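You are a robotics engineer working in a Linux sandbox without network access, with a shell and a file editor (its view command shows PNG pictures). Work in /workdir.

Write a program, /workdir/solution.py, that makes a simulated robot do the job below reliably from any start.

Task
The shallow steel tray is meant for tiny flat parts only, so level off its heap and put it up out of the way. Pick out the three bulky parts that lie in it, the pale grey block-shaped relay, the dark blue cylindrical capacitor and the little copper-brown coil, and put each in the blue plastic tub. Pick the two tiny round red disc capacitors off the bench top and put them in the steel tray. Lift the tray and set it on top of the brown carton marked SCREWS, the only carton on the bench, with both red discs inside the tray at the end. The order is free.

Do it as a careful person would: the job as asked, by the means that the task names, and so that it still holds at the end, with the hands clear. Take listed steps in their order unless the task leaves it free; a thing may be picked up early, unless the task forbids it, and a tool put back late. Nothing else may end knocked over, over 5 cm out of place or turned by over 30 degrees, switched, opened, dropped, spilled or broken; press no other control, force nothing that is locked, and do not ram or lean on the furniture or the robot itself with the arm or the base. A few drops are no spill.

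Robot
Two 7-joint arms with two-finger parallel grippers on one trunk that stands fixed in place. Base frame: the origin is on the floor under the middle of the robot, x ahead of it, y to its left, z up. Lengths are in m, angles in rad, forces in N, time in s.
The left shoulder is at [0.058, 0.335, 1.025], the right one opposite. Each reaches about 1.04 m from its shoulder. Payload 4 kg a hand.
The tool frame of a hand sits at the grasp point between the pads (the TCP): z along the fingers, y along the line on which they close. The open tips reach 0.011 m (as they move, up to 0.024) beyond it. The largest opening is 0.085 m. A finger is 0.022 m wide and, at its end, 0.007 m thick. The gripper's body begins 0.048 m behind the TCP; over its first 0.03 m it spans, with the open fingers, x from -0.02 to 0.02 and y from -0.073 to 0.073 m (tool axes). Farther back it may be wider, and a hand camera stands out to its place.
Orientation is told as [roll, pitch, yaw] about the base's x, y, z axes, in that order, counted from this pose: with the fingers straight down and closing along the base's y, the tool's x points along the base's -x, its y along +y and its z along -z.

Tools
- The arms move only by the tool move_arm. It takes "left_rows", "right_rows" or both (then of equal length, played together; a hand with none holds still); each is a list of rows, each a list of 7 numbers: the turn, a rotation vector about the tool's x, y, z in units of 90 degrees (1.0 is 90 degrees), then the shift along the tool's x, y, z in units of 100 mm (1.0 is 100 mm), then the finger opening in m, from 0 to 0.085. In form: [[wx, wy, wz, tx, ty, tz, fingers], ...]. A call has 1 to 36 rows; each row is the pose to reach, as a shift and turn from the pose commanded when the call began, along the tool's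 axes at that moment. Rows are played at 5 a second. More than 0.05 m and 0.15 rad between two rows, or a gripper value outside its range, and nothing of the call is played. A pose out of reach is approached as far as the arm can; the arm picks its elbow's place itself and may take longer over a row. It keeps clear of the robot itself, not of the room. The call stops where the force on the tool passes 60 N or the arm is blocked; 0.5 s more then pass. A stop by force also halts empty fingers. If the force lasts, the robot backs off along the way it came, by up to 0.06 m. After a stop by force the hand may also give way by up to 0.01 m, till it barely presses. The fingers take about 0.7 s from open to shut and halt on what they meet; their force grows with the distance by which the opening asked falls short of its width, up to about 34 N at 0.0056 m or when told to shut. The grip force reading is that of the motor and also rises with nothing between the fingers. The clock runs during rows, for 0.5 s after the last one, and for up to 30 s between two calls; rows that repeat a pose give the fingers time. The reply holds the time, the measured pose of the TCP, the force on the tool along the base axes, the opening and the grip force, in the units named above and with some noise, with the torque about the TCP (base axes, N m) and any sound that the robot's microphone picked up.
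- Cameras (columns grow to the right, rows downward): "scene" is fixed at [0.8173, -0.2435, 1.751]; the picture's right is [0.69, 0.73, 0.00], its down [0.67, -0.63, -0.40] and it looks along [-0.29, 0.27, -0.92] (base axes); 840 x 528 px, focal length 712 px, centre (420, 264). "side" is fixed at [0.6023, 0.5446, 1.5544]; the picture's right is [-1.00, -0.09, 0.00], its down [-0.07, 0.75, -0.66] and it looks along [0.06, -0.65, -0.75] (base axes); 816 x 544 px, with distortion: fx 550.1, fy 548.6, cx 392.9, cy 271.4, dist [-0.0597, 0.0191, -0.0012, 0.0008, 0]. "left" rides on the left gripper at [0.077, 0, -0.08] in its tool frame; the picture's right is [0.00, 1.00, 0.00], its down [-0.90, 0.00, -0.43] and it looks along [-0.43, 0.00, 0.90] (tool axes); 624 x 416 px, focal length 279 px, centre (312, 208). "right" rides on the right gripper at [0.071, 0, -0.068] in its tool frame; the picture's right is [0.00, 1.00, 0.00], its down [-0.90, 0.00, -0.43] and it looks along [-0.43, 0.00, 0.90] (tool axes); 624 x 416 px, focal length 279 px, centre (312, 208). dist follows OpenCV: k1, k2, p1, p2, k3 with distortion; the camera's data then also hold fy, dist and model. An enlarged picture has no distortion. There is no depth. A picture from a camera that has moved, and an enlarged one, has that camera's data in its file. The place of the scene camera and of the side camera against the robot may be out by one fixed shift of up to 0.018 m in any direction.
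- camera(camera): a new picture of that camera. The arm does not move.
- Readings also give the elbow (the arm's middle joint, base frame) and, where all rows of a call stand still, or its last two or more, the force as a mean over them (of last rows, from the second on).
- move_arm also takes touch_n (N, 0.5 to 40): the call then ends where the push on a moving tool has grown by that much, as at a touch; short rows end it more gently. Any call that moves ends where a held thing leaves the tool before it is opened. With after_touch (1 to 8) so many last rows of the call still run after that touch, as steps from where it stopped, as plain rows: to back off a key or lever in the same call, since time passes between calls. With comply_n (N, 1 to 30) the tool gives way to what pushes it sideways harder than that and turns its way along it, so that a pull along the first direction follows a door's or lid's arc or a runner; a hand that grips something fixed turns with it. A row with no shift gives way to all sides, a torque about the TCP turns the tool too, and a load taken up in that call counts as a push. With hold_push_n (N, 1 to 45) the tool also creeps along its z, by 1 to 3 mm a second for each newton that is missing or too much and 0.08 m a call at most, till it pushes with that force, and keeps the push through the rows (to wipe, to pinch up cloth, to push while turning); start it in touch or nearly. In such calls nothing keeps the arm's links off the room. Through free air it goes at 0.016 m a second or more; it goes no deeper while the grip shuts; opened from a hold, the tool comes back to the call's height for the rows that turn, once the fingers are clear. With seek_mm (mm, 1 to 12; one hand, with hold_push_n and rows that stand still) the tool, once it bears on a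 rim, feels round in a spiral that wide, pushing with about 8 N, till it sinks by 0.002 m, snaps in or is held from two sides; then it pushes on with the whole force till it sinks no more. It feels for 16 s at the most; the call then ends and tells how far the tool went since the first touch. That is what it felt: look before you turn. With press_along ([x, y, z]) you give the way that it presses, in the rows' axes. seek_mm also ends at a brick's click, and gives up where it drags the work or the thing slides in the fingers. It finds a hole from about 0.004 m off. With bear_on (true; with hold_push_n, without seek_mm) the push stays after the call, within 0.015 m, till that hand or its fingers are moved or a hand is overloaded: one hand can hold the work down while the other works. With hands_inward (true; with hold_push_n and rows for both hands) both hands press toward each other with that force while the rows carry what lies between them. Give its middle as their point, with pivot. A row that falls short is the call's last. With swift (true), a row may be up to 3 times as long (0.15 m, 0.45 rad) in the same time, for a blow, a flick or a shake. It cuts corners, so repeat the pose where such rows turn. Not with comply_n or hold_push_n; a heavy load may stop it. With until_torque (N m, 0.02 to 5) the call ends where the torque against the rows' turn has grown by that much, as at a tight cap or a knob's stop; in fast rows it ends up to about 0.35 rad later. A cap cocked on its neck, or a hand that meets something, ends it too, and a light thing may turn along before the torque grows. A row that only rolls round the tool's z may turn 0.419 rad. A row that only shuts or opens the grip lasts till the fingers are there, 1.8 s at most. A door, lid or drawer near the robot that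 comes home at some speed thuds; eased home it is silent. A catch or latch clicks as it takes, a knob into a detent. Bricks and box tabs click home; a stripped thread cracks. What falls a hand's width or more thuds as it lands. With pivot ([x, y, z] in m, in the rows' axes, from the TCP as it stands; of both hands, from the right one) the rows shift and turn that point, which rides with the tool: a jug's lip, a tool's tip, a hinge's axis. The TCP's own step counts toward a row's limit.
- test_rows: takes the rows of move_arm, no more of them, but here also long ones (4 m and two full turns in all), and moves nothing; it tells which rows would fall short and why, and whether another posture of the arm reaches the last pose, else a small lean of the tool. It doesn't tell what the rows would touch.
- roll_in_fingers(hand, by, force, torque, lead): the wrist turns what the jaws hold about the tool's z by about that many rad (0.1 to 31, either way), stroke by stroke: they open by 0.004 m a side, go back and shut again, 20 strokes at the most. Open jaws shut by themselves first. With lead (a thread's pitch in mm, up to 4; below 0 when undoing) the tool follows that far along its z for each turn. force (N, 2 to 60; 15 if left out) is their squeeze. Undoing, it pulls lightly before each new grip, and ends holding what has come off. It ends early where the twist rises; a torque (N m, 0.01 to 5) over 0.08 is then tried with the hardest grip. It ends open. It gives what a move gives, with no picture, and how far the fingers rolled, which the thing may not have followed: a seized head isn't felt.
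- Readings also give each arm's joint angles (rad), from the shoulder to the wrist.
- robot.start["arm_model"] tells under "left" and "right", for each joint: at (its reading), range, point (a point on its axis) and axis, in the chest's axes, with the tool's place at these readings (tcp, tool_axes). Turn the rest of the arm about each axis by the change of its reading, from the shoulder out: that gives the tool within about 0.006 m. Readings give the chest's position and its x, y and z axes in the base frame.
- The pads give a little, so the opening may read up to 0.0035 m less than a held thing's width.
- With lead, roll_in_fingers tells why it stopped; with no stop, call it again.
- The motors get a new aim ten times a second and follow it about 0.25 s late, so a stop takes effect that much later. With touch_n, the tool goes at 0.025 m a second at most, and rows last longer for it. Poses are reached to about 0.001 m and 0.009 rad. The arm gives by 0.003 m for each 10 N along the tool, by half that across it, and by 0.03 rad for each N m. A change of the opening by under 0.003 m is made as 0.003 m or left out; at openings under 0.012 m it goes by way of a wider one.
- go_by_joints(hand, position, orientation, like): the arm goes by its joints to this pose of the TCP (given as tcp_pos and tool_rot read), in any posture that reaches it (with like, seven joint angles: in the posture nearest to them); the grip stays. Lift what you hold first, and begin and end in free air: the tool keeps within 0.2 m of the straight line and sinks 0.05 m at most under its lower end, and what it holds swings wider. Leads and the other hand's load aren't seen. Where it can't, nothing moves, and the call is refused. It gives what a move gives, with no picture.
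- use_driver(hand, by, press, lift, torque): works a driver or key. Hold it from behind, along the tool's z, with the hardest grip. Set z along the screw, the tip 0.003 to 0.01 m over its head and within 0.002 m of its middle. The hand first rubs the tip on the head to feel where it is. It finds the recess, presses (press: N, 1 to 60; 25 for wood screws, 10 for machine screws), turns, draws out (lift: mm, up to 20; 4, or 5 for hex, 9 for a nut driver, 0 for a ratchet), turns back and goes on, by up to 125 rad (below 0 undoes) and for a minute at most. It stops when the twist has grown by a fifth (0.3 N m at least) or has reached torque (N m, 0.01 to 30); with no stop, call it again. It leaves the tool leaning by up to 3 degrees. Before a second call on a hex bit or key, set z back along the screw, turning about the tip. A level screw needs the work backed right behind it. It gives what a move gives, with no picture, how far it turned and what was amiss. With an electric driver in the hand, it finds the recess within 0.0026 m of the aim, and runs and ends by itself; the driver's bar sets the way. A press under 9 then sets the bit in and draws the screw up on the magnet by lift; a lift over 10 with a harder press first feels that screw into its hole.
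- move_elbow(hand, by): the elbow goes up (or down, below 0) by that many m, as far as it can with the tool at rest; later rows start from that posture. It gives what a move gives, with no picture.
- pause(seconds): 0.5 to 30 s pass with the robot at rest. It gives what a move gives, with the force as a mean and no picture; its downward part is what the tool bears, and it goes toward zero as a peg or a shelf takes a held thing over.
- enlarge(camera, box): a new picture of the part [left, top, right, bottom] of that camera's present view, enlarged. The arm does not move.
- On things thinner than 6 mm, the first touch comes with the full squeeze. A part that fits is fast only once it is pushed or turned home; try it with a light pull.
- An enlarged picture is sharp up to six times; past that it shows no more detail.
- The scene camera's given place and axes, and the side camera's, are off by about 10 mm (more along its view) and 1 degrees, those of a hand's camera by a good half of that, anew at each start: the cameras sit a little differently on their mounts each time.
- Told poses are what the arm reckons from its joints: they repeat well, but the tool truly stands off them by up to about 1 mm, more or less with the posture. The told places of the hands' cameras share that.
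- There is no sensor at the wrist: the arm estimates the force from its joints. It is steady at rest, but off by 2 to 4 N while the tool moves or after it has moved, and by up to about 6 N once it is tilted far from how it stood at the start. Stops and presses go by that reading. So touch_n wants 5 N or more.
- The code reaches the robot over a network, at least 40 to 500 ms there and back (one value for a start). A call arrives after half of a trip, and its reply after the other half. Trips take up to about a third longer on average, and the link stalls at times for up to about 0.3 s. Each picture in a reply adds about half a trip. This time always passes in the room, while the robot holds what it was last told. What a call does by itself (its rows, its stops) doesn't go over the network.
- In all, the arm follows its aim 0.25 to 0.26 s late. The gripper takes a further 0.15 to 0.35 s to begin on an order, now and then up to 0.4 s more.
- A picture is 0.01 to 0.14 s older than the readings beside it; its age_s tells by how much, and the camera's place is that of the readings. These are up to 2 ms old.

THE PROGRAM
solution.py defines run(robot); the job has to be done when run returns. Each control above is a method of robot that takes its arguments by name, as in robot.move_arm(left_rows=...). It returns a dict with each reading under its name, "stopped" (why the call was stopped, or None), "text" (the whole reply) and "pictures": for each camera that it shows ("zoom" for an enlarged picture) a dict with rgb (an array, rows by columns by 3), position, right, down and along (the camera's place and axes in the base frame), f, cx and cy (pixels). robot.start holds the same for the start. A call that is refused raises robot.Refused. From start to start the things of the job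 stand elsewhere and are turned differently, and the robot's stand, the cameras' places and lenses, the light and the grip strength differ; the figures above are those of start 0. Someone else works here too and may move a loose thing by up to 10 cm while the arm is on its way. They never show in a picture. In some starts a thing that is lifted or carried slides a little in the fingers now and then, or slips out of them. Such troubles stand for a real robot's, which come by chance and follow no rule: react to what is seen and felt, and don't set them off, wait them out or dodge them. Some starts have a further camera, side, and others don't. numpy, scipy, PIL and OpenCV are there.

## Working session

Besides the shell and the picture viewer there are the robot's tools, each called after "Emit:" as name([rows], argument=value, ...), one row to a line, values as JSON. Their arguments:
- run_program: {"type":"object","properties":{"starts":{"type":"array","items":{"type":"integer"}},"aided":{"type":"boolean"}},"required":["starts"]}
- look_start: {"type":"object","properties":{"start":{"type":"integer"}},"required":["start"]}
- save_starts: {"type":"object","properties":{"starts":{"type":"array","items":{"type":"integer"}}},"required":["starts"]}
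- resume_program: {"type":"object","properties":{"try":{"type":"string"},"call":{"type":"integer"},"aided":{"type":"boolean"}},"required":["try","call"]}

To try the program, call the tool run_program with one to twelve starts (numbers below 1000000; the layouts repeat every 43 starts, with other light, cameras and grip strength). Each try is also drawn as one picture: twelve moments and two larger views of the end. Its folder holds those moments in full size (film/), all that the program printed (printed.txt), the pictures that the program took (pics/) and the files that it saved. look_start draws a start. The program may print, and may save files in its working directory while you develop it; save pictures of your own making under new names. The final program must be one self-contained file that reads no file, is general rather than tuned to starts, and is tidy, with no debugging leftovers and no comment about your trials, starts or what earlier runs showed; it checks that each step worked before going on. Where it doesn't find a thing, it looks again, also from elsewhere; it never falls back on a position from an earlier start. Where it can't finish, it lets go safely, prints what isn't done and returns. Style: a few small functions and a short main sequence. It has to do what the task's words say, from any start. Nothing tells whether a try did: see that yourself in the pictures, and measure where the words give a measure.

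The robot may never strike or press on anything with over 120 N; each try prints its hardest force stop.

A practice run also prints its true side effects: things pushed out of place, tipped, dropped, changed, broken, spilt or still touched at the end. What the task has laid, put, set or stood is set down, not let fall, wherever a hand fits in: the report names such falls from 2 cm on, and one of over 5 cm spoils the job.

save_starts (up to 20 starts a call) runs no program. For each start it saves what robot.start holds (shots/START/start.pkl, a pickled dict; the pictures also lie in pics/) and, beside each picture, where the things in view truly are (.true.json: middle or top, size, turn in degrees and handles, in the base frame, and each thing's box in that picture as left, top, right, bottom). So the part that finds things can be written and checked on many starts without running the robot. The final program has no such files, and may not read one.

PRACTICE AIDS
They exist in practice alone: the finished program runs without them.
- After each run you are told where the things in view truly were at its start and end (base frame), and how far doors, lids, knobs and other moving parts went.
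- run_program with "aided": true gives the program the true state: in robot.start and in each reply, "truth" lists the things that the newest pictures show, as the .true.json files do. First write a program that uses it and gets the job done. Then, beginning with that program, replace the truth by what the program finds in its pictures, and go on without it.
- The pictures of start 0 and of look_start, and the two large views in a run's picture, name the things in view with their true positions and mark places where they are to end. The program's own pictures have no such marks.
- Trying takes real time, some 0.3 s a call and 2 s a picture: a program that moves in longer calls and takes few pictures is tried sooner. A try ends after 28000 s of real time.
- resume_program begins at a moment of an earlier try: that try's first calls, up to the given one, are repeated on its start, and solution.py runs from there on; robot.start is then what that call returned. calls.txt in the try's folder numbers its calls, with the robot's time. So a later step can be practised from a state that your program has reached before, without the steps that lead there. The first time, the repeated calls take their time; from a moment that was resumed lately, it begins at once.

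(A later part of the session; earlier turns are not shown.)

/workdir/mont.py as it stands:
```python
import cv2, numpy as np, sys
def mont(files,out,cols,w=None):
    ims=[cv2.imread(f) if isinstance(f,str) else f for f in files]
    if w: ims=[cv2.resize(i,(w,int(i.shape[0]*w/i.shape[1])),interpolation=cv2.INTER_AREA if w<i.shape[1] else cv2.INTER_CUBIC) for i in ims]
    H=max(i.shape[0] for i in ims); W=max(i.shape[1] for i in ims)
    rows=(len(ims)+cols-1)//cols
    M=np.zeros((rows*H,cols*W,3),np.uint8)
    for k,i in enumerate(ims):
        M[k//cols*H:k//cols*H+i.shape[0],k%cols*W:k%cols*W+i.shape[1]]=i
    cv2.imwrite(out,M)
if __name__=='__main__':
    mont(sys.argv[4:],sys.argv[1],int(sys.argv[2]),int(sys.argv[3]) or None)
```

```bash
cd /workdir && cat src/a_geom.py src/b_vision.py
```

```text
"""Move the tray's bulky parts to the tub, put the two red discs in the tray, set it on the carton.

Everything is found with the hand cameras, which are first calibrated against the bench top.
Poses are 4x4 matrices in the base frame; lengths are in m and angles in rad.
"""
import itertools
import warnings
from dataclasses import dataclass, replace

import cv2
import numpy as np
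from scipy.optimize import least_squares
from scipy.spatial import ConvexHull
from scipy.spatial.transform import Rotation

UP = np.array([0.0, 0.0, 1.0])
WRIST, REACH = 0.3095, 0.722    # TCP to wrist, and farthest wrist from the shoulder
MOST_SPIN = np.radians(128)     # of the camera's side, away from straight outward
HALF_PAD, WIDE = 0.011, 0.085
HOVER = 0.06                    # the last look is taken this far back from a grip
HIGH, LOW = 0.15, 0.09          # heights of travel above the bench: over the carton, over the rest
BENCH_GUESS = 0.76              # only aims the first pictures; the height is then measured
THIN_LITTER, LITTER = 0.0025, 0.0065    # the heights of resistors and wires, and of screws
ATTEMPTS = 7

# Survey pictures: aim x, aim y (mirrored for the right hand), distance, spin and lean in degrees.
SURVEY = [(0.72, 0.22, 0.34, -110, 10), (0.72, 0.10, 0.28, -55, 15), (0.74, 0.05, 0.36, 0, 25),
          (0.74, 0.30, 0.36, 0, 25), (0.68, 0.25, 0.30, 55, 15), (0.74, 0.20, 0.34, 105, 10)]


@dataclass(frozen=True)
class Shape:
    """How a kind of thing looks; a tone is log(R/G), log(G/B), log brightness against the bench."""
    name: str
    size: tuple         # length, width, height
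    outline: float      # the height at which its outline shows from above
    tone: tuple
    spread: tuple       # how far its tone may stray
    least_score: float
    zoom: float = 1.0   # of the close looks
    bite: float = 0.0   # the height at which the pads are centred on it
    wall: float = 0.0   # thickness of wall and floor, if it is hollow

    @property
    def bulky(self):
        return self.size[0] > 0.05


TRAY = Shape("tray", (.130, .090, .020), .019, (-.08, -.12, 0), (.07, .07, 9), .8, 1, .011, .004)
TUB = Shape("tub", (.130, .070, .040), .040, (-.28, -.62, 0), (.2, .25, 9), .8, wall=.005)
CARTON = Shape("carton", (.190, .150, .090), .090, (.09, .15, .25), (.06, .07, .5), .65)
RELAY = Shape("relay", (.028, .020, .022), .022, (-.07, -.17, .5), (.05, .05, .25), .8, 1.6, .009)
COIL = Shape("coil", (.016, .011, .011), .006, (.40, .21, 0), (.17, .17, 9), .8, 1.6, .005)
CAPACITOR = Shape("capacitor", (.030, .014, .014), .007, (-.10, -.60, -.3), (.08, .2, .5), .8, 1.6, .006)
DISC = Shape("disc", (.009, .009, .004), .003, (.78, 0, 0), (.27, .2, 9), .9, 3, .0002)


@dataclass(frozen=True)
class Thing:
    """A thing as it was seen: the middle of its foot and the heading of its length."""
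    shape: Shape
    foot: np.ndarray
    yaw: float = 0.0
    score: float = 0.0

    @property
    def pose(self):
        return frame(self.foot, Rotation.from_euler("z", self.yaw))

    @property
    def floor(self):
        """The middle of the surface on which other things lie in it or on it."""
        return self.foot + (self.shape.wall or self.shape.size[2]) * UP

    def covers(self, points, margin=0.0):
        """Which of the points are within its footprint, grown by the margin."""
        local = np.abs(apply(np.linalg.inv(self.pose), points))
        return (local[..., :2] < np.array(self.shape.size[:2]) / 2 + margin).all(-1)

    def takes(self, shape, points):
        """At which of the points a thing of that shape would be well in it or on it."""
        return self.covers(points, -shape.size[1] / 4)


# ---------------------------------------------------------------- geometry

def frame(position, rotation):
    """Poses from positions and rotations, one or many."""
    matrix = rotation.as_matrix()
    poses = np.zeros(matrix.shape[:-2] + (4, 4))
    poses[..., :3, :3], poses[..., :3, 3], poses[..., 3, 3] = matrix, position, 1
    return poses


def attitude(heading, lean=0.0, roll=0.0):
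    """Fingers down, with the camera's side toward the heading and the fingers leaning that way."""
    angles = np.broadcast_arrays(heading, -lean, roll + np.pi)
    return Rotation.from_euler("ZYX", np.stack(angles, -1))


def apply(poses, points):
    if poses.ndim == 2:
        return points @ poses[:3, :3].T + poses[:3, 3]
    return points @ poses[:, :3, :3].transpose(0, 2, 1) + poses[:, None, :3, 3]


def shifted(poses, offset):
    poses = poses.copy()
    poses[..., :3, 3] += offset
    return poses


def backed(poses, distance):
    return shifted(poses, -np.asarray(distance)[..., None] * poses[..., :3, 2])


def wrap(angle, period=2 * np.pi):
    return (angle + period / 2) % period - period / 2


def plane(centre, half, cell):
    """A level square grid of points; its rows run along x and its columns along y."""
    steps = np.arange(-round(half / cell), round(half / cell) + 1) * cell
    return centre + np.stack(np.broadcast_arrays(steps[:, None], steps, 0.0), -1)


def combinations(*choices):
    return np.array(list(itertools.product(*choices))).T


def block(low, high, spacing):
    """Points that fill a box."""
    counts = np.ceil(np.abs(np.subtract(high, low)) / spacing).astype(int) + 1
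    return combinations(*map(np.linspace, low, high, counts)).T


def tip(opening):
    """How far the finger tips reach beyond the TCP."""
    return np.sqrt(0.0572 ** 2 - (opening / 2 - 0.005) ** 2) - 0.0332


def fingers(opening):
    """Points on the fingers, as a list of convex pieces from the pads back to the links."""
    inner, end = opening / 2, tip(opening)
    boxes = [((-.011, inner, end), (.011, inner + .007, end - .004), .002),
             ((-.011, inner, end - .004), (.011, inner + .007, end - .036), .007),
             ((-.007, inner + .008, end - .006), (.007, inner + .013, end - .036), .007),
             ((-.012, inner + .010, end - .039), (.012, inner + .021, end - .042), .011),
             ((-.014, inner + .005, end - .044), (.014, inner + .031, end - .05), .01),
             ((-.020, 0, -.045), (.020, max(.062, inner + .031), -.07), .02)]
    return [block(*box) * (1, side, 1) for box in boxes for side in (-1, 1)]


def gripper(opening):
    """Points on the fingers, the gripper's body and its camera."""
    return np.vstack([*fingers(opening), block((-.04, -.04, -.095), (.093, .04, -.08), .027)])


# ---------------------------------------------------------------- seeing

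def tones(rgb):
    red, green, blue = np.log(rgb.astype(np.float32) + 8).transpose(2, 0, 1)
    return np.dstack([red - green, green - blue, (red + green + blue) / 3])


def camera_pose(picture):
    axes = np.column_stack([picture[axis] for axis in ("right", "down", "along")])
    return frame(picture["position"], Rotation.from_matrix(axes))


def blur(image, sigma):
    return cv2.GaussianBlur(image, (0, 0), sigma)


class View:
    """A hand camera's picture; hidden lists the convex pieces of the hand and its load."""

    def __init__(self, picture, head, hidden):
        self.rgb, self.focal = picture["rgb"], picture["f"]
        self.centre = np.array([picture["cx"], picture["cy"]]) - 0.5
        self.head, self.hidden = head, hidden
        self.camera = self.told = camera_pose(picture)
        self.tone = None

    def corrected(self, error):
        """The camera's true pose, given the shift and turn of its mount."""
        mount = frame(error[:3], Rotation.from_rotvec(error[3:6]))
        return self.head @ mount @ np.linalg.inv(self.head) @ self.told

    def develop(self, error, bench_tone):
        """Apply the calibration and blank out what the hand hides."""
        self.camera = self.corrected(error)
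        mask = np.zeros(self.rgb.shape[:2], np.uint8)
        for points in self.hidden:
            hull = cv2.convexHull(self.pixels(points).astype(np.int32))
            cv2.fillConvexPoly(mask, hull, 1)
            cv2.polylines(mask, [hull], True, 1, int(self.focal / 25))
        self.tone = blur(tones(self.rgb) - np.float32(bench_tone), 0.6)
        self.tone[mask > 0] = np.nan
        return self

    def pixels(self, points):
        local = apply(np.linalg.inv(self.camera), points)
        return self.focal * local[..., :2] / np.maximum(local[..., 2:], 0.01) + self.centre

    def sample(self, grid):
        """The tones at a grid of points; NaN where the picture doesn't show them."""
        return cv2.remap(self.tone, self.pixels(grid).astype(np.float32), None,
                         cv2.INTER_LINEAR, borderValue=[np.nan] * 3)


def matched_rays(views):
    """For each feature that two views share: their indices, and its ray in either camera."""
    sift = cv2.SIFT_create(2000, contrastThreshold=0.015, enable_precise_upscale=True)
    features = [sift.detectAndCompute(cv2.cvtColor(view.rgb, cv2.COLOR_RGB2GRAY), None)
                for view in views]
    pairs, rays = [], []
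    for pair in itertools.combinations(range(len(views)), 2):
        for best, second in cv2.BFMatcher().knnMatch(*(features[i][1] for i in pair), k=2):
            if best.distance < 0.8 * second.distance:
                pairs.append(pair)
                rays.append([[*(features[i][0][k].pt - views[i].centre) / views[i].focal, 1]
                             for i, k in zip(pair, (best.queryIdx, best.trainIdx))])
    return np.array(pairs), np.array(rays)


def fit_mount(views):
    """The error of the camera's mount and points on the bench top, or None if the views don't agree."""
    pairs, rays = matched_rays(views)

    def sights(error, chosen):
        cameras = np.array([view.corrected(error) for view in views])[pairs[chosen]]
        return cameras[..., :3, 3], np.einsum("nkab,nkb->nka", cameras[..., :3, :3], rays[chosen])

    def crossings(error, chosen=slice(None)):
        origin, ray = sights(error, chosen)
        normal, base = np.cross(ray[:, 0], ray[:, 1]), origin[:, 1] - origin[:, 0]
        area = np.linalg.norm(normal, axis=1)
        depth = (np.cross(base, ray[:, 1]) * normal).sum(1) / area ** 2
        return (base * normal).sum(1) / area, origin[:, 0, 2] + depth * ray[:, 0, 2]

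    def on_bench(error):
        origin, ray = sights(error, likely)
        return origin + ray * ((error[6] - origin[..., 2]) / ray[..., 2])[..., None]

    gap, height = crossings(np.zeros(6))
    likely = (abs(gap) < 0.025) & (abs(height - BENCH_GUESS) < 0.15)
    rough = least_squares(lambda error: crossings(error, likely)[0] * 1000, np.zeros(6),
                          loss="cauchy", f_scale=0.5, x_scale=0.01, bounds=(-0.04, 0.04)).x
    gap, height = crossings(rough)
    likely &= abs(gap) < 0.0015
    bench = max(height[likely], key=lambda z: (abs(height[likely] - z) < 0.002).sum(), default=0)
    likely &= abs(height - bench) < 0.003
    if likely.sum() < 60:
        return None
    fit = least_squares(lambda error: np.diff(on_bench(error)[..., :2], axis=1).ravel() * 1000,
                        [*rough, bench], loss="cauchy", f_scale=0.4, x_scale=0.01)
    return (fit.x[:6], on_bench(fit.x)[:, 0]) if np.median(abs(fit.fun)) < 0.5 else None


def bench_tone(views, error, points):
    """The usual tone of the bench top round those of its points that lie straight ahead."""
    points = points[np.argsort(abs(points[:, 1]))[:len(points) // 4]]
    patches = points[:, None] + block((-0.008, -0.008, 0), (0.008, 0.008, 0), 0.004)
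    return np.nanmedian([view.develop(error, 0).sample(patches) for view in views], (0, 1, 2))


def evidence(views, shape, grid, cell):
    """Over all views: how like the shape each point is coloured, and the tone's steps in x, y."""
    reach = max(1, round(0.0007 / cell))
    layers = []
    for view in views:
        tone = view.sample(grid)
        likeness = np.exp(-(((tone - shape.tone) / shape.spread) ** 2).sum(-1) / 2)
        steps = [np.roll(tone, reach, axis) - np.roll(tone, -reach, axis) for axis in (0, 1)]
        layers.append(np.dstack([likeness, *steps]).astype(np.float32))
    seen = np.isfinite(layers).sum(0)
    return np.float32(np.nansum(layers, 0) / (0.75 * seen + 0.25 * len(views)))


def outline_scores(layers, yaw, length, width):
    """How well a rectangle of this size (in cells) fits at each cell, by colour and by edges."""
    size = layers.shape[:2]
    turn = cv2.getRotationMatrix2D(((size[0] - 1) / 2,) * 2, -np.degrees(yaw), 1)
    layers = cv2.warpAffine(layers, turn, size)

    def mean(image, rows, columns):
        return cv2.blur(image, (int(columns) // 2 * 2 + 1, int(rows) // 2 * 2 + 1))

    def edges(steps, rows, columns, axis, span):
        strength = np.linalg.norm(mean(steps, rows, columns), axis=-1)
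        strength /= strength + 0.2
        return sum(np.roll(strength, side * round(span / 2), axis) for side in (-1, 1))

    rim = 0.25 * width + 2
    share = length * width / ((length + rim) * (width + rim))
    inside = mean(layers[..., 0], length, width)
    around = (mean(layers[..., 0], length + rim, width + rim) - share * inside) / (1 - share)
    along = np.float32(np.cos(yaw)) * layers[..., 1:4] + np.float32(np.sin(yaw)) * layers[..., 4:]
    across = np.float32(np.cos(yaw)) * layers[..., 4:] - np.float32(np.sin(yaw)) * layers[..., 1:4]
    sides = edges(along, 1, 0.7 * width, 0, length) + edges(across, 0.8 * length, 1, 1, width)
    return cv2.warpAffine(inside - around + sides / 4, turn, size, flags=cv2.WARP_INVERSE_MAP | 1)


def anywhere(points):
    return np.ones(points.shape[:-1], bool)


def outside(things, margin):
    """A test for points that none of the things covers."""
    return lambda points: anywhere(points) & ~np.any([t.covers(points, margin) for t in things], 0)


def best_fit(views, shape, centre, radius, cell, yaws, allowed=anywhere):
    length, width, _ = shape.size
    grid = plane(centre, radius + 0.8 * length, cell)
    layers = evidence(views, shape, grid + shape.outline * UP, cell)
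    barred = (np.linalg.norm(grid - centre, axis=-1) > radius) | ~allowed(grid)
    fits = []
    for yaw in yaws:
        scores = outline_scores(layers, yaw, length / cell, width / cell)
        scores[barred] = -1
        fits.append(Thing(shape, grid.reshape(-1, 3)[scores.argmax()], yaw, scores.max()))
    return max(fits, key=lambda thing: thing.score)


def locate(views, shape, centre, radius, allowed=anywhere, sure=1.0):
    """The best match for the shape standing at the centre's height within the radius, or None."""
    cell = min(shape.size[1] / 9, 0.002)
    turns = 1 if shape is DISC else 45 if shape.bulky else 12
    rough = best_fit(views, shape, centre, radius, cell, np.arange(turns) * np.pi / turns, allowed)
    yaws = rough.yaw + np.linspace(-1, 1, min(turns, 13)) * np.pi / turns
    fine = best_fit(views, shape, rough.foot, 2.5 * cell, cell / 4, yaws, allowed)
    return fine if fine.score > sure * shape.least_score else None


def matches(views, shape, centre, radius, allowed, seen, sure=1.0):
    """Matches for the shape, best first; each is added to those seen, which are left out."""
    def unseen(points):
        return allowed(points) & outside([t for t in seen if t.shape is shape], 0.008)(points)

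    while thing := locate(views, shape, centre, radius, unseen, sure):
        seen.append(thing)
        yield thing


def is_round(views, disc):
    """Whether the red patch is a disc of the right size, and not a switch or a wire."""
    cell = 0.0004
    red = evidence(views, DISC, plane(disc.foot + DISC.outline * UP, 0.011, cell), cell)[..., 0] > 0.3
    if red.sum() < 100:
        return False
    narrow, wide = 4 * cell * np.sqrt(np.linalg.eigvalsh(np.cov(np.nonzero(red))))
    return 0.0075 < narrow and wide < 0.0125 and wide < 1.35 * narrow


def lead_heading(views, disc):
    """The way that a disc's two bright wire leads point."""
    cell, headings = 0.0002, np.radians(np.arange(0, 360, 2))[:, None]
    grid = plane(disc.foot + 0.002 * UP, 0.015, cell)
    blue = [view.sample(grid) @ np.float32([-1 / 3, -2 / 3, 1]) for view in views]
    thin = np.nanmean([cv2.morphologyEx(blur(image, 0.8), cv2.MORPH_TOPHAT, np.ones((7, 7)))
                       for image in blue], 0)
    thin = np.sqrt(np.nan_to_num(thin, posinf=0, neginf=0).clip(0))
    out = np.linspace(0.0055, 0.012, 20)
    support = 1.0
    for side in (-1, 1):
        lead = (out + 1j * side * (0.001 + 0.075 * out)) * np.exp(1j * headings) / cell
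        columns, rows = (np.float32(part + len(grid) // 2) for part in (lead.imag, lead.real))
        support = support * cv2.remap(thin, columns, rows, cv2.INTER_LINEAR).mean(1)
    return headings[support.argmax(), 0]


def relief(views, grid):
    """How high the bulky things stand above the grid, by stereo."""
    heights, costs = np.arange(0, 0.05, 0.002), []
    for height in heights:
        samples = [view.sample(grid + height * UP) for view in views]
        gaps = [first - second for first, second in itertools.combinations(samples, 2)]
        gap = np.nanmean([abs(gap - np.nanmedian(gap[::4, ::4], (0, 1))).sum(-1) for gap in gaps], 0)
        costs.append(blur(np.nan_to_num(gap, nan=np.nanmedian(gap)), 1.5))
    costs = np.array(costs)
    costs[1:] = 1.25 * costs[1:] + np.median(costs[0]) * (0.2 + 15 * heights[1:, None, None])
    tall = cv2.morphologyEx(np.float32(heights[costs.argmin(0)]), cv2.MORPH_OPEN, np.ones((7, 7)))
    return tall * (tall > LITTER)


def litter(views, disc, grid):
    """Where small things lie round the disc: their edges are crisp, the bench's marks soft or tiny."""
    samples = [view.sample(grid + 0.0015 * UP) for view in views]
    detail = [blur(np.linalg.norm(tone - blur(tone, 1.5), axis=-1), 1.5) for tone in samples]
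    ahead, aside, _ = np.moveaxis(apply(np.linalg.inv(disc.pose), grid), -1, 0)
    own = (np.hypot(ahead, aside) < 0.0066) | (abs(ahead - 0.007) < 0.007) & (abs(aside) < 0.0042)
    _, labels, stats, _ = cv2.connectedComponentsWithStats(np.uint8((np.nanmean(detail, 0) > 0.04) & ~own))
    areas = stats[labels, cv2.CC_STAT_AREA] * np.linalg.norm(grid[1, 0] - grid[0, 0]) ** 2
    return cv2.erode(np.uint8((labels > 0) & (areas > 0.000009)), np.ones((3, 3))) > 0
```

```bash
cd /workdir && cat src/c_arm.py src/d_plan.py
```

```text
# ---------------------------------------------------------------- moving

class Arm:
    """One arm with its gripper and its hand camera."""

    def __init__(self, robot, side):
        self.robot, self.side, self.reading = robot, side, robot.start
        self.sign = 1 if side == "left" else -1
        self.shoulder = np.add(robot.start["chest position"], (0.058, 0.335 * self.sign, 0))
        self.mount = np.linalg.inv(self.pose) @ camera_pose(robot.start["pictures"][side])
        self.calibration = None     # the mount's error and the bench's tone
        self.bench = BENCH_GUESS
        self.opening = WIDE
        self.load = None
        self.left_at = None         # where the last load was let go or lost

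    @property
    def pose(self):
        turn = Rotation.from_euler("xyz", self.reading[f"{self.side}_tool_rot"])
        return frame(self.reading[f"{self.side}_tcp_pos"], turn * Rotation.from_euler("y", np.pi))

    @property
    def width(self):
        return self.reading[f"{self.side}_grip_width"]

    def holds(self, grip):
        gone = "left the tool" in (self.reading["stopped"] or "")
        return not gone and grip.squeeze + 0.0012 < self.width < grip.width + 0.014

    def bearing(self, points):
        return np.arctan2(points[..., 1] - self.shoulder[1], points[..., 0] - self.shoulder[0])

    def wrist(self, poses):
        return poses[..., :3, 3] - WRIST * poses[..., :3, 2] - self.shoulder

    def reaches(self, poses):
        heading = np.arctan2(poses[..., 1, 0], poses[..., 0, 0])
        spin = wrap(heading - self.bearing(poses[..., :3, 3]))
        return (np.linalg.norm(self.wrist(poses), axis=-1) < REACH) & (abs(spin) < MOST_SPIN)

    def drawn_in(self, pose):
        """The pose, moved toward the shoulder if it is out of reach."""
        wrist = self.wrist(pose)
        allowed = np.sqrt((REACH + 0.006) ** 2 - wrist[2] ** 2) / np.hypot(*wrist[:2])
        return shifted(pose, min(allowed - 1, 0) * wrist * (1, 1, 0))

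    def unfold(self, pose):
        """A pose as place, lean and spin, which can be blended without overwinding the wrist."""
        axis = np.cross(pose[:3, 2], UP)
        lean = axis / np.sinc(np.arccos(min(-pose[2, 2], 1)) / np.pi)
        x, y, _ = Rotation.from_rotvec(-lean).apply(pose[:3, 0])
        middle = self.bearing(pose[:3, 3]) - 0.4 * self.sign
        return np.r_[pose[:3, 3], lean, middle + wrap(np.arctan2(y, x) - middle)]

    def go(self, *waypoints, step=0.04, rest=2, **guard):
        """Move through the waypoints; returns why the move was stopped, or None."""
        path = []
        for start, end in itertools.pairwise(map(self.unfold, [self.pose, *waypoints])):
            count = max(np.linalg.norm((end - start)[:3]) / step,
                        np.linalg.norm((end - start)[3:]) / (3 * max(step, 0.01)))
            path += list(np.linspace(start, end, int(count) + 2)[1:])
        path = np.array(path + path[-1:] * rest)
        poses = frame(path[:, :3], Rotation.from_rotvec(path[:, 3:6]) * attitude(path[:, 6]))
        for chunk in np.array_split(poses, len(poses) // 36 + 1):
            moves = np.linalg.inv(self.pose) @ chunk
            turns = Rotation.from_matrix(moves[:, :3, :3]).as_rotvec() / (np.pi / 2)
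            rows = np.column_stack([turns, moves[:, :3, 3] * 10, np.full(len(chunk), self.opening)])
            self.reading = self.robot.move_arm(**{f"{self.side}_rows": rows.tolist()}, **guard)
            if self.load and not self.holds(self.load.grip):
                self.forget_load()
                return "the load is gone"
            if self.reading["stopped"]:
                break
        return self.reading["stopped"]

    def travel(self, target, height=HIGH, opening=None):
        """Go up, across with the TCP at least this high above the bench, and down to the target."""
        up, over = (self.drawn_in(shifted(pose, max(self.bench + height - pose[2, 3], 0) * UP))
                    for pose in (self.pose, target))
        if self.load or opening in (None, self.opening):
            return self.go(up, over, self.drawn_in(target), step=0.02 if self.load else 0.04)
        self.go(up, rest=0)
        self.opening = opening
        return self.go(over, rest=3) or self.go(self.drawn_in(target))

    def park(self):
        self.travel(frame((0.42, 0.45 * self.sign, self.bench + 0.3), attitude(0.0)), opening=WIDE)

    def set_fingers(self, opening):
        self.opening = opening
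        self.go(self.pose, rest=4)

    def touch_down(self, pose, force=5):
        """Go gently along the fingers till they meet something; returns how far above the pose."""
        self.go(backed(pose, 0.006), step=0.005, rest=0, touch_n=force + 3)
        self.go(backed(pose, -0.006), step=0.0015, rest=0, touch_n=force)
        return self.pose[2, 3] - pose[2, 3]

    def take(self, thing, grip, pose):
        """Feel for the floor beside the thing, grip it and lift it a little; let go if that fails."""
        if self.touch_down(pose) < 0.006:
            self.go(backed(self.pose, -0.0005 if thing.shape is DISC else thing.shape.bite / 4))
            self.set_fingers(grip.squeeze)
            if self.holds(grip):
                self.load = Load(thing, grip, self.pose)
                self.go(self.drawn_in(shifted(self.pose, 0.015 * UP)), step=0.005)
        if not self.load:
            self.let_go(grip.width + grip.slack)

    def forget_load(self):
        if self.load:
            self.left_at, self.load = apply(self.pose, self.load.points.mean(0)), None

    def let_go(self, opening):
        self.forget_load()
        self.set_fingers(opening)
        self.go(backed(self.pose, 0.045), step=0.015, rest=0)

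    def put_back(self):
        """Return the load, if there is one, to where it was taken from."""
        if load := self.load:
            self.travel(backed(load.taken, HOVER))
            self.touch_down(load.taken)
            self.let_go(load.release)

    def viewpoint(self, point, distance, spin=0.0, lean=0.445):
        """The pose that puts the camera this far from the point; by default right above it."""
        bearing = self.bearing(point)
        pose = frame(point, attitude(bearing, lean) * Rotation.from_euler("z", -spin))
        camera = pose @ self.mount
        return shifted(pose, point - camera[:3, 3] - distance * camera[:3, 2])

    def look(self, point=None, zoom=1):
        """A picture from where the hand is, enlarged round the point."""
        pose = self.pose
        head = pose @ self.mount
        if zoom == 1:
            picture = self.robot.camera(camera=self.side)["pictures"][self.side]
        else:
            whole = View(self.robot.start["pictures"][self.side], head, [])
            whole.camera, size = head, np.array(whole.rgb.shape[1::-1])
            middle = whole.pixels(point).clip(size / zoom / 2, size - size / zoom / 2)
            box = np.r_[middle - size / zoom / 2, middle + size / zoom / 2].astype(int).tolist()
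            picture = self.robot.enlarge(camera=self.side, box=box)["pictures"]["zoom"]
        pieces = fingers(self.width) + ([self.load.points] if self.load else [])
        view = View(picture, head, [apply(pose, piece) for piece in pieces])
        return view.develop(*self.calibration) if self.calibration else view

    def overlook(self, point, zoom):
        """Three pictures from above the point; a held tray stays level and off to the side."""
        above, spread = self.viewpoint(point, 0.26), 0.025
        if self.load and self.load.thing.shape is TRAY:
            offset = (point - self.pose[:3, 3]) * (1, 1, 0) + 0.05 * UP
            above, spread = shifted(self.pose, offset), 0.07
        views = []
        for offset in ((0, -1, 0), (0, 1, 0), (-1.8, 0, 0)):
            self.travel(shifted(above, spread * np.array(offset)), opening=WIDE)
            views.append(self.look(point, zoom))
        return views

    def survey(self, nearer=0.0):
        """Wide pictures of this arm's side of the bench, from several sides."""
        views = []
        for x, y, distance, spin, lean in SURVEY:
            point = np.array([x - nearer, y * self.sign, self.bench])
            self.travel(self.viewpoint(point, distance, *np.radians([spin * self.sign, lean])),
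                        opening=WIDE)
            views.append(self.look())
        return views

    def calibrate(self):
        """Survey the bench till the camera's mount and the bench's height are known."""
        views = []
        for nearer in (0, 0.03, -0.03):
            views += self.survey(nearer)
            if result := fit_mount(views):
                error, points = result
                self.calibration, self.bench = (error, bench_tone(views, error, points)), points[0, 2]
                return [view.develop(*self.calibration) for view in views]
        return []


# ---------------------------------------------------------------- choosing poses

@dataclass(frozen=True)
class Grip:
    """A way to take a thing: the spot between the pads and their heading, in the thing's frame."""
    spot: tuple
    heading: float
    width: float
    slack: float = 0.010    # the fingers come down this much wider
    squeeze: float = 0.0    # the opening asked for to hold it
    cost: float = 0.0
    leans: tuple = (0, 45)  # least and most lean, most skew and most roll, in degrees
    skew: int = 10
    roll: int = 10

    def tilts(self):
        """Every allowed flip, skew, lean and roll of the hand."""
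        leans = np.arange(self.leans[0], self.leans[1] + 1, 2.5)
        return np.radians(combinations((0, 180), range(-self.skew, self.skew + 1, 5),
                                       {*leans, *-leans}, range(-self.roll, self.roll + 1, 5)))


ENDWISE = np.pi / 2
GRIPS = {
    RELAY: [Grip((0, 0), 0, .020), Grip((0, 0), ENDWISE, .028, cost=.2)],
    COIL: [Grip((0, 0), 0, .0115), Grip((0, 0), 0, .0115, .005, cost=.2),
           Grip((0, 0), ENDWISE, .018, .018, cost=1.5)],
    CAPACITOR: [Grip((0, 0), 0, .0145), Grip((0, 0), 0, .0145, .005, cost=.2),
                Grip((0, 0), ENDWISE, .033, .018, cost=1.5)],
    DISC: [Grip((x, 0), 0, .009, slack, .006, cost + 250 * abs(x), (10, 45), skew=15, roll=0)
           for x in (-.001, 0, .001) for slack, cost in ((.0065, 0), (.004, .15))]
    + [Grip((.004, 0), ENDWISE, .0165, slack, .012, cost, (10, 30), skew=5, roll=0)
       for slack, cost in ((.0075, .6), (.0045, .8))],
    TRAY: [Grip((x, y), 0, .003, .014, cost=12 * abs(x), skew=0, roll=0)
           for x in (-.03, -.015, 0, .015, .03) for y in (-.043, .043)]
    + [Grip((x, y), ENDWISE, .003, .014, cost=.4 + 12 * abs(y), skew=0, roll=0)
       for x in (-.063, .063) for y in (-.015, 0, .015)],
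}


@dataclass(frozen=True)
class Load:
    """What a hand holds: the thing as it lay, the grip, and the tool's pose as it was taken."""
    thing: Thing
    grip: Grip
    taken: np.ndarray

    @property
    def points(self):
        """Points on the thing, in the tool's frame."""
        length, width, height = self.thing.shape.size
        box = block((-length / 2, -width / 2, 0), (length / 2, width / 2, height), length / 8)
        return apply(np.linalg.inv(self.taken) @ self.thing.pose, box)

    @property
    def release(self):
        return self.grip.width + 0.007


def distance_to(mask, cell):
    return cv2.distanceTransform(np.uint8(~mask), cv2.DIST_L2, 5) * cell


class Terrain:
    """How crowded the space above a spot is, in layers that are thinnest near the floor."""
    CELL, HALF, HEIGHT, LAYERS = 0.001, 0.13, 0.1, 60

    def __init__(self, centre, things, views=(), target=None):
        self.centre, grid = centre, plane(centre, self.HALF, self.CELL)
        top, gap = np.zeros(grid.shape[:2]), 1.0
        if target:
            top = relief(views, plane(target.foot, self.HALF, self.CELL)) + target.foot[2]
            top[target.covers(grid, 0.006 if target.shape.bulky else 0.002)] = 0
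        if target and target.shape is DISC:
            fine = plane(target.foot, self.HALF, self.CELL / 3)
            gap = distance_to(litter(views, target, fine), self.CELL / 3)[::3, ::3]
        for thing in sorted(things, key=lambda thing: thing.foot[2]):
            top[thing.covers(grid)] = thing.foot[2] + thing.shape.size[2]
            top[thing.covers(grid, -thing.shape.wall)] = thing.floor[2]
        self.crowding = np.zeros((self.LAYERS + 1, *top.shape))
        for layer in range(self.LAYERS):
            height = self.HEIGHT * (layer / self.LAYERS) ** 2
            solid = top > centre[2] + max(height, 0.002)
            room = distance_to(solid, self.CELL) - distance_to(~solid, self.CELL)
            self.crowding[layer] = 3 * (1 - room / (0.0045 + height / 20)).clip(0, 3) ** 2
            for litter_height, weight in ((THIN_LITTER, 4), (LITTER, 0.5)):
                room = np.hypot(gap, max(height - litter_height, 0))
                self.crowding[layer] += weight * (1 - room / 0.003).clip(0) ** 2

    def cost(self, points):
        x, y, z = np.moveaxis(points - self.centre, -1, 0)
        index = np.array([np.sqrt(abs(z) / self.HEIGHT) * self.LAYERS,
                          (x + self.HALF) / self.CELL + 0.5, (y + self.HALF) / self.CELL + 0.5])
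        cells = np.ravel_multi_index(index.astype(int), self.crowding.shape, mode="clip")
        return self.crowding.take(cells).max(-1, initial=0)


def cheapest(arm, terrain, poses, costs, points, failed):
    """Slide the poses down to the floor; the cost and pose of the best that is in reach and new."""
    corners = points[ConvexHull(points).vertices]
    lowest = (poses[:, 2, :3] @ corners.T).min(1) + poses[:, 2, 3]
    poses = backed(poses, (lowest - terrain.centre[2]) / poses[:, 2, 2])
    for pose in failed:
        difference = (poses - pose)[:, :3] * (3, 3, 3, 70)
        costs = costs + np.exp(-(difference ** 2).sum((1, 2))) / 2
    order = np.argsort(costs)
    order = order[arm.reaches(poses[order])]
    least, best = np.inf, None
    for chunk in np.array_split(order, len(order) // 500 + 1):
        for some in (points[:0], points[::23], points):
            totals = costs[chunk] + terrain.cost(apply(poses[chunk], some))
            chunk, totals = chunk[totals < least], totals[totals < least]
        if len(chunk):
            least, best = totals.min(), poses[chunk[totals.argmin()]]
    return least, best


def plan_pick(arm, terrain, thing, failed, least_lean=0.0):
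    """The pose and grip of the clearest way to take the thing."""
    plans = []
    for grip in GRIPS[thing.shape]:
        flip, skew, lean, roll = grip.tilts()
        poses = frame(apply(thing.pose, np.r_[grip.spot, thing.shape.bite]),
                      attitude(thing.yaw + grip.heading + flip + skew, lean, roll))
        from_corner = np.minimum(thing.shape.bite / 2 / np.sin(abs(lean) + 1e-6), HALF_PAD)
        poses = shifted(poses, np.copysign(HALF_PAD - from_corner, lean)[:, None] * poses[:, :3, 0])
        costs = (grip.cost + 2 * (abs(lean) - 0.3) ** 2 + 0.1 * (lean < 0) + 10 * skew ** 2
                 + 12 * roll ** 2 + 30 * (least_lean - lean).clip(0) * (least_lean > 0))
        points = np.vstack([gripper(grip.width + grip.slack), *fingers(grip.width)[:4]])
        plans.append((*cheapest(arm, terrain, poses, costs, points, failed), grip))
    return min(plans, key=lambda plan: plan[0])[1:]


def plan_put(arm, terrain, container, spots, failed):
    """The clearest pose that sets the load on one of the spots (x, y, cost) of the container."""
    load = arm.load
    _, lean, roll = Rotation.from_matrix(load.taken[:3, :3] * (1, -1, -1)).as_euler("ZYX")
    tilts = [0] if load.thing.shape is TRAY else [-20, -10, 0, 10, 20]
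    heading, more_lean, more_roll = np.radians(combinations(range(0, 360, 10), tilts, tilts))
    heading += container.yaw
    poses = frame(container.floor + load.thing.shape.size[2] / 2 * UP,
                  attitude(heading, more_lean - lean, more_roll + roll))
    poses = shifted(poses, -poses[:, :3, :3] @ load.points.mean(0))
    costs = 2 * (more_lean ** 2 + more_roll ** 2) + 0.03 * wrap(heading - arm.bearing(container.foot)) ** 2
    poses = np.vstack([shifted(poses, container.pose[:3, :2] @ spot[:2]) for spot in spots])
    costs = np.concatenate([costs + spot[2] for spot in spots])
    way_in = [load.points - (0, 0, back) for back in (0, 0.015, 0.03)]
    return cheapest(arm, terrain, poses, costs, np.vstack([gripper(load.release), *way_in]), failed)[1]


def free_spots(container, contents):
    """Spots (x, y, cost) in the container: the tub is filled from its ends, others from the middle."""
    if container.shape is TUB:
        x, y = combinations(np.linspace(-.048, .048, 33), np.linspace(-.012, .012, 5))
        return np.column_stack([x, y, 20 * (.048 - abs(x)) * (len(contents) < 2)])
    x, y = combinations(np.linspace(-.03, .03, 5), (-.015, 0, .015))
    points = apply(container.pose, np.column_stack([x, y, 0 * x]))
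    return np.column_stack([x, y, 15 * np.hypot(x, y) + ~outside(contents, 0.018)(points)])
```

```bash
cd /workdir && cat src/e_job.py src/z_dev.py; cat sm.sh lg.py
```

```text
# ---------------------------------------------------------------- the job

PARTS = (RELAY, COIL, CAPACITOR)
MAY_HOLD = {TUB: PARTS, TRAY: (*PARTS, DISC, DISC), CARTON: (TRAY,)}


class Scene:
    """What is known about the bench, and the ways of looking at it with the arm in use."""

    def __init__(self, robot):
        self.left, self.right = Arm(robot, "left"), Arm(robot, "right")
        self.arm = self.left
        self.known = {}         # the latest sight of each kind of thing
        self.contents = {container: [] for container in MAY_HOLD}
        self.first_survey, self.last_survey = {}, {}
        self.followed_up = []   # the matches in the last survey that have had a close look

    def fixtures(self, but=None):
        return [thing for shape, thing in self.known.items() if shape.bulky and shape is not but]

    def grounded(self, thing):
        """The thing, standing on whatever is under it."""
        under = [box.floor[2] for box in self.fixtures(thing.shape) if box.covers(thing.foot)
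                 and (not thing.shape.bulky or thing.shape in MAY_HOLD[box.shape])]
        return replace(thing, foot=np.r_[thing.foot[:2], max(under, default=self.arm.bench)])

    def use(self, arm):
        """Change to this arm, and calibrate its camera if it is new to the job."""
        if arm is not self.arm:
            self.arm.park()
            self.arm = arm
        if not arm.calibration:
            self.first_survey[arm] = self.last_survey[arm] = arm.calibrate()
        return arm.calibration is not None

    def candidates(self, shape, allowed):
        """Where to look for a thing: where it last was, then by the last survey, then by a new one."""
        arm = self.arm
        if shape in self.known:
            yield self.known[shape]
        for fresh in (False, True):
            areas = [(np.array([0.75, 0.15 * arm.sign, arm.bench]), 0.42)]
            if fresh:
                self.last_survey[arm], self.followed_up = arm.survey(), []
                areas += [(box.floor, 0.12) for box in self.fixtures() if shape is not CARTON
                          and box.shape is CARTON]
            for centre, radius in areas:
                found = matches(self.last_survey[arm], shape, centre, radius, allowed,
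                                self.followed_up, sure=0.6)
                yield from itertools.islice(found, 7 if shape is DISC else 3 if fresh else 1)

    def is_genuine(self, thing, views):
        """False for look-alikes: red things that aren't discs, and parts never seen in the tray."""
        if thing.shape is DISC:
            return is_round(views, thing)
        if thing.shape.bulky or any(box.covers(thing.foot) for box in self.fixtures(CARTON)):
            return True
        return not locate(self.first_survey[self.arm], thing.shape, thing.foot, 0.005, sure=0.6)

    def find(self, shape, allowed=anywhere):
        """The thing as seen from close above, and those views; (None, None) if it is nowhere."""
        for guess in self.candidates(shape, allowed):
            point = self.grounded(guess).foot
            views = self.arm.overlook(point, shape.zoom)
            found = matches(views, shape, point, min(0.2 / shape.zoom - 0.03, 0.13), allowed, [])
            for thing in itertools.islice(found, 3):
                if self.is_genuine(thing, views):
                    yaw = lead_heading(views, thing) if shape is DISC else thing.yaw
                    self.known[shape] = self.grounded(replace(thing, yaw=yaw))
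                    return self.known[shape], views
        return None, None

    def look_into(self, container, views):
        """Note what lies in or on the container."""
        box, found = self.known[container], []
        for shape in MAY_HOLD[container]:
            free = outside(found, 0.003)
            thing = locate(views, shape, box.floor, 0.08, lambda p: box.takes(shape, p) & free(p),
                           sure=0.78 if container is TUB else 1)
            found += [thing] if thing else []
        self.contents[container] = found

    def count(self, shape, container):
        """How many things of the shape a new look shows in the container."""
        if container is CARTON and not self.arm.load:   # a tray on top would hide too much of it
            views = self.arm.overlook(self.known[CARTON].foot, CARTON.zoom)
        elif not (views := self.find(container)[1]):
            return 0
        self.look_into(container, views)
        return sum(thing.shape is shape for thing in self.contents[container])


def confirm(arm, thing):
    """One more look from where the hand is: the thing as it lies now, or None if it has moved."""
    shape = thing.shape
    views = [arm.look(thing.foot, shape.zoom)]
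    if shape.bulky:
        here = best_fit(views, shape, thing.foot, 0.005, 0.002, [thing.yaw])
        rival = best_fit(views, shape, thing.foot, 0.11, 0.002, thing.yaw + np.linspace(-.6, .6, 9))
        return thing if here.score > max(0.25, rival.score - 0.25) else None
    seen = locate(views, shape, thing.foot, 0.02, sure=0.8)
    if seen and np.linalg.norm(seen.foot - thing.foot) < 0.004:
        if shape is DISC or abs(wrap(seen.yaw - thing.yaw, np.pi)) < 0.2:
            return replace(thing, foot=seen.foot)
    return None


def plan_among_neighbours(scene, thing, views, failed):
    """A pose and a grip for the thing that keep clear of all that the views show."""
    arm, least_lean = scene.arm, 0.0
    tray = scene.known[TRAY]
    if thing.shape is TRAY:
        far = np.linalg.norm((scene.known[CARTON].foot - arm.shoulder)[:2])
        least_lean = np.arcsin(np.clip((far - 0.68) / WRIST, 0, 0.6))
    elif tray.covers(thing.foot, 0.1) and (tray := locate(views, TRAY, tray.foot, 0.11)):
        scene.known[TRAY] = tray
        scene.look_into(TRAY, views)
    thing = scene.grounded(thing)
    others = scene.fixtures(thing.shape)
    others += [part for part in scene.contents[TRAY]
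               if thing.shape is TRAY or not part.covers(thing.foot)]
    terrain = Terrain(thing.foot + thing.shape.wall * UP, others, views, thing)
    return plan_pick(arm, terrain, thing, failed, least_lean)


def pick(scene, thing, views, failed):
    """Try once to take the thing; returns whether it is held."""
    arm = scene.arm
    pose, grip = plan_among_neighbours(scene, thing, views, failed)
    if pose is None:
        return False
    failed.append(pose)
    arm.travel(backed(pose, HOVER), opening=grip.width + grip.slack)
    if seen := confirm(arm, thing):
        arm.take(scene.grounded(seen), grip, shifted(pose, seen.foot - thing.foot))
    return arm.load is not None


def set_down(scene, box, failed, trusted):
    """Try once to set the load down; it is let go only on the container's floor."""
    arm, shape, contents = scene.arm, scene.arm.load.thing.shape, scene.contents[box.shape]
    terrain = Terrain(box.floor, scene.fixtures(shape) + contents)
    pose = plan_put(arm, terrain, box, free_spots(box, contents), failed)
    if pose is None:
        return
    way = np.linspace(arm.pose[:3, 3], pose[:3, 3], 20)
    past_carton = scene.known[CARTON].covers(way, 0.07).any()
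    arm.travel(backed(pose, HOVER), HIGH if past_carton else LOW)
    if arm.load and (trusted or confirm(arm, box)):
        above = arm.touch_down(pose, 9 if shape is TRAY else 5)
        if not -0.005 < above < 0.012 * (1 + len(failed)):
            failed.append(pose)
        elif arm.load and (trusted or confirm(arm, box)):
            arm.let_go(arm.load.release)


def put(scene, container):
    """Set the load down in the container, looking for that again if it seems to have moved."""
    arm, load, failed, trusted = scene.arm, scene.arm.load, [], False
    for _ in range(4):
        box = scene.known[container]
        if arm.load:
            set_down(scene, box, failed, trusted)
        if arm.load:
            scene.count(load.thing.shape, container)
            trusted = np.linalg.norm(scene.known[container].foot - box.foot) < 0.01
    arm.put_back()
    scene.known[load.thing.shape] = replace(load.thing, foot=arm.left_at)


def deliver(scene, shape, container, wanted=1):
    """Bring things of the shape to the container till that many are seen in it."""
    failed, misses, there = [], 0, 0
    for _ in range(ATTEMPTS * wanted):
        thing, views = scene.find(shape, lambda points: ~scene.known[container].takes(shape, points))
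        if thing:
            if not pick(scene, thing, views, failed):
                continue
            put(scene, container)
            failed.clear()
        before, there = there, scene.count(shape, container)
        misses += thing is None
        if there >= wanted or misses == 2:
            break
        if there > before:
            scene.known.pop(shape, None)
    return there >= wanted


def work(scene, todo):
    """Do the steps, striking each off the list once it is seen to be done."""
    if not (scene.use(scene.right) and all(scene.find(shape)[0] for shape in (CARTON, TUB, TRAY))):
        return
    for shape in PARTS:
        scene.known[shape] = Thing(shape, scene.known[TRAY].floor)
        if deliver(scene, shape, TUB):
            todo.remove(f"{shape.name} in the tub")
    if scene.use(scene.left):
        deliver(scene, DISC, TRAY, 2)
    scene.use(scene.right)
    if deliver(scene, TRAY, CARTON):
        todo.remove("tray on the carton")
    if scene.count(DISC, TRAY) == 2 or deliver(scene, DISC, TRAY, 2):
        todo.remove("both discs in the tray")


def run(robot):
    warnings.simplefilter("ignore", RuntimeWarning)     # unseen points are NaN on purpose
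    scene = Scene(robot)
    todo = [f"{shape.name} in the tub" for shape in PARTS]
    todo += ["both discs in the tray", "tray on the carton"]
    try:
        work(scene, todo)
    except robot.Refused as reason:
        print("The robot refused a call:", reason)
    scene.arm.put_back()
    scene.arm.park()
    print("Not done: " + ", ".join(todo) if todo else "All done.")


# ======== development hooks
import pickle, time, traceback
_LOG={'views':[],'locate':[]}; _f=open('dev.txt','w'); _S={}
def _p(*a):
    print(*a,file=_f,flush=True)
NAMES={TRAY:'parts tray',TUB:'blue parts tub',CARTON:'spares box',RELAY:'relay',COIL:'choke coil',CAPACITOR:'capacitor',DISC:'disc capacitor'}
def _true(T,shape):
    o=[]
    for t in T:
        if t['name']==NAMES[shape] and (shape is not DISC or t['size'][0]>.0165):
            a=np.radians(t['yaw']); k={COIL:.004,CAPACITOR:.004,DISC:-.004}.get(shape,0)
            o.append((np.array(t['centre'])+k*np.array([np.cos(a),np.sin(a),0]),a+(np.pi/2 if shape in(CARTON,RELAY) else 0)))
    return o
def _err(f,T):
    s='%s %.2f @(%.3f %.3f %.3f %.0f)'%(f.shape.name,f.score,*f.foot,np.degrees(f.yaw)); o=_true(T,f.shape)
    if o:
        c,a=min(o,key=lambda o:np.linalg.norm(o[0][:2]-f.foot[:2]))
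        s+=' err(%.1f %.1f %.0f)'%(*(f.foot-c)[:2]*1000,np.degrees(wrap(f.yaw-a,np.pi)))
    return s
class _R:
    def __init__(s,r): s.r=r; s.start=r.start; s.Refused=r.Refused; s.n=0; s.t=0; s.truth=[]
    def __getattr__(s,k):
        def f(**kw):
            o=getattr(s.r,k)(**kw); s.n+=1; s.t=o.get('time_s',s.t); s.truth=o.get('truth',[])
            if k=='move_arm':
                x=[l[:110] for l in o['text'].split('\n') if not l.startswith(('left_','right_','chest','time_s','left joints','right joints')) and 'changed by as much' not in l and l.strip()]
                if x: _p('      !!',s.n,x)
            return o
        return f
_look=Arm.look
def _look2(self,*a,**k):
    v=_look(self,*a,**k); v.id=len(_LOG['views']); v.truth=_S['r'].truth; v.side=self.side
    _LOG['views'].append(dict(png=cv2.imencode('.png',v.rgb)[1],focal=v.focal,centre=v.centre,head=v.head,told=v.told,hidden=v.hidden,truth=v.truth,side=v.side,call=_S['r'].n)); return v
Arm.look=_look2
_locate=locate
def locate(views,shape,centre,radius,allowed=anywhere,sure=1.0):
    f=_locate(views,shape,centre,radius,allowed,-9); ok=f.score>sure*shape.least_score
    _LOG['locate'].append(([v.id for v in views],shape.name,centre,radius,sure,f.foot,f.yaw,f.score))
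    _p('    v%d+%d r%.2f'%(views[0].id,len(views),radius),'  ' if ok else 'no',_err(f,[t for v in views for t in v.truth])); return f if ok else None
def _wrap(owner,name,fmt):
    g=getattr(owner,name) if owner else globals()[name]
    def f(*a,**k):
        t=time.process_time(); o=g(*a,**k); _p('[%d %.0fs]'%(_S['r'].n,_S['r'].t),name,fmt(o,*a,**k),'cpu %.1f'%(time.process_time()-t)); return o
    setattr(owner,name,f) if owner else globals().__setitem__(name,f)
def _ps(p):
    if p is None: return 'None'
    h,l,r=Rotation.from_matrix(p[:3,:3]*(1,-1,-1)).as_euler('ZYX',degrees=True); return '(%.3f %.3f %.3f) h%.0f l%.0f r%.0f'%(*p[:3,3],h,-l,r)
_wrap(None,'fit_mount',lambda o,*a:o and (np.round(o[0]*1000,1).tolist(),len(o[1]),round(float(o[1][0,2]),4)))
_ch=cheapest
def cheapest(*a):
    o=_ch(*a); _S['c']=o[0]; _S['m']=min(_S.get('m',99),o[0]); return o
_wrap(None,'plan_pick',lambda o,*a:'%s cost %.2f %s w%.4f+%.4f spot %s'%(a[2].shape.name,_S.pop('m'),_ps(o[0]),o[1].width,o[1].slack,o[1].spot))
_wrap(None,'plan_put',lambda o,*a:'cost %.2f %s'%(_S.pop('m'),_ps(o)))
_wrap(None,'is_round',lambda o,*a:o or 'no')
_wrap(None,'lead_heading',lambda o,v,d:_err(replace(d,yaw=o),[t for w in v for t in w.truth]))
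_wrap(Arm,'touch_down',lambda o,s,*a:'%.1f mm F%s'%(o*1000,s.reading[s.side+'_force']))
_wrap(Arm,'set_fingers',lambda o,s,w:'%.4f -> %.4f f%.0f'%(w,s.width,s.reading[s.side+'_grip_force']))
_wrap(None,'pick',lambda o,s,t,*a:t.shape.name+(' HELD %.4f'%s.arm.width if o else ' FAILED'))
_bf=best_fit
def best_fit(*a):
    o=_bf(*a); _S['bf']=_S.get('bf',[])[-1:]+[o.score]; return o
_wrap(None,'confirm',lambda o,arm,t:'%s %s %.2f %.2f'%(t.shape.name,'MOVED' if o is None else np.round((o.foot-t.foot)[:2]*1000,1),*_S['bf']))
_wrap(Arm,'survey',lambda o,*a:'')
_wrap(Scene,'count',lambda o,s,sh,c:'%s in %s: %d'%(sh.name,c.name,o))
_wrap(None,'deliver',lambda o,s,sh,*a:'%s %s ========'%(sh.name,o))
_fl=Arm.forget_load
def _fl2(s):
    if s.load and not s.holds(s.load.grip): _p('      !! LOST',s.load.thing.shape.name,_S['r'].n,_ps(s.pose),s.width)
    _fl(s)
Arm.forget_load=_fl2
_ji=Scene.__init__
def _ji2(s,r): _ji(s,r); _S['job']=s
Scene.__init__=_ji2
_run=run
def run(robot):
    _S['r']=_R(robot); t=time.time()
    try: _run(_S['r'])
    except Exception: _p(traceback.format_exc()); print(traceback.format_exc())
    j=_S['job']; _LOG['cal']={a.side:(a.calibration,getattr(a,'bench',None)) for a in(j.left,j.right)}
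    _p('real',round(time.time()-t),'pics',len(_LOG['views'])); pickle.dump(_LOG,open('log.pkl','wb'))
#!/bin/bash
# summary of runs: ./sm.sh 013 014 ...
for r in "$@"; do for d in /workdir/runs/${r}_*; do echo "== $(basename $d) $(tail -1 $d/dev.txt) $(tail -1 $d/printed.txt)"; grep -E 'FAILED|MOVED|!!|False|Traceback|Error|None' $d/dev.txt | cut -c1-140; done; done
import pickle,time,warnings,sys,glob
warnings.simplefilter('ignore')
exec(''.join(open(f).read() for f in sorted(glob.glob('/workdir/src/[a-e]_*.py'))))
_d=open('/workdir/src/z_dev.py').read(); exec(_d[_d.index('NAMES='):_d.index('class _R')])
from mont import mont
np.set_printoptions(precision=3,suppress=True,linewidth=200)
SH={s.name:s for s in NAMES}
class Log:
    def __init__(s,run):
        s.d=pickle.load(open(f'/workdir/runs/{run}/log.pkl','rb')); s.n=len(s.d['views'])
    def __getitem__(s,i):
        if not isinstance(i,int): return [s[k] for k in (range(*i.indices(s.n)) if isinstance(i,slice) else i)]
        r=s.d['views'][i]; v=View.__new__(View); v.__dict__.update(r); v.rgb=cv2.imdecode(r['png'],1); v.camera=v.told; v.id=i
        c=s.d['cal'][v.side][0]; return v.develop(*c) if c else v
def pic(v):
    im=np.ascontiguousarray(np.uint8(v.rgb*(1-.3*np.isnan(v.tone)))[...,::-1]); cv2.putText(im,str(v.id),(5,25),0,.8,(0,255,255),2); return im
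if __name__=='__main__':
    L=Log(sys.argv[1]); ids=[int(x) for x in sys.argv[2:]]; mont([pic(L[i]) for i in ids],'/tmp/m.png',3 if len(ids)<7 else 4,624 if len(ids)<7 else 470)
```

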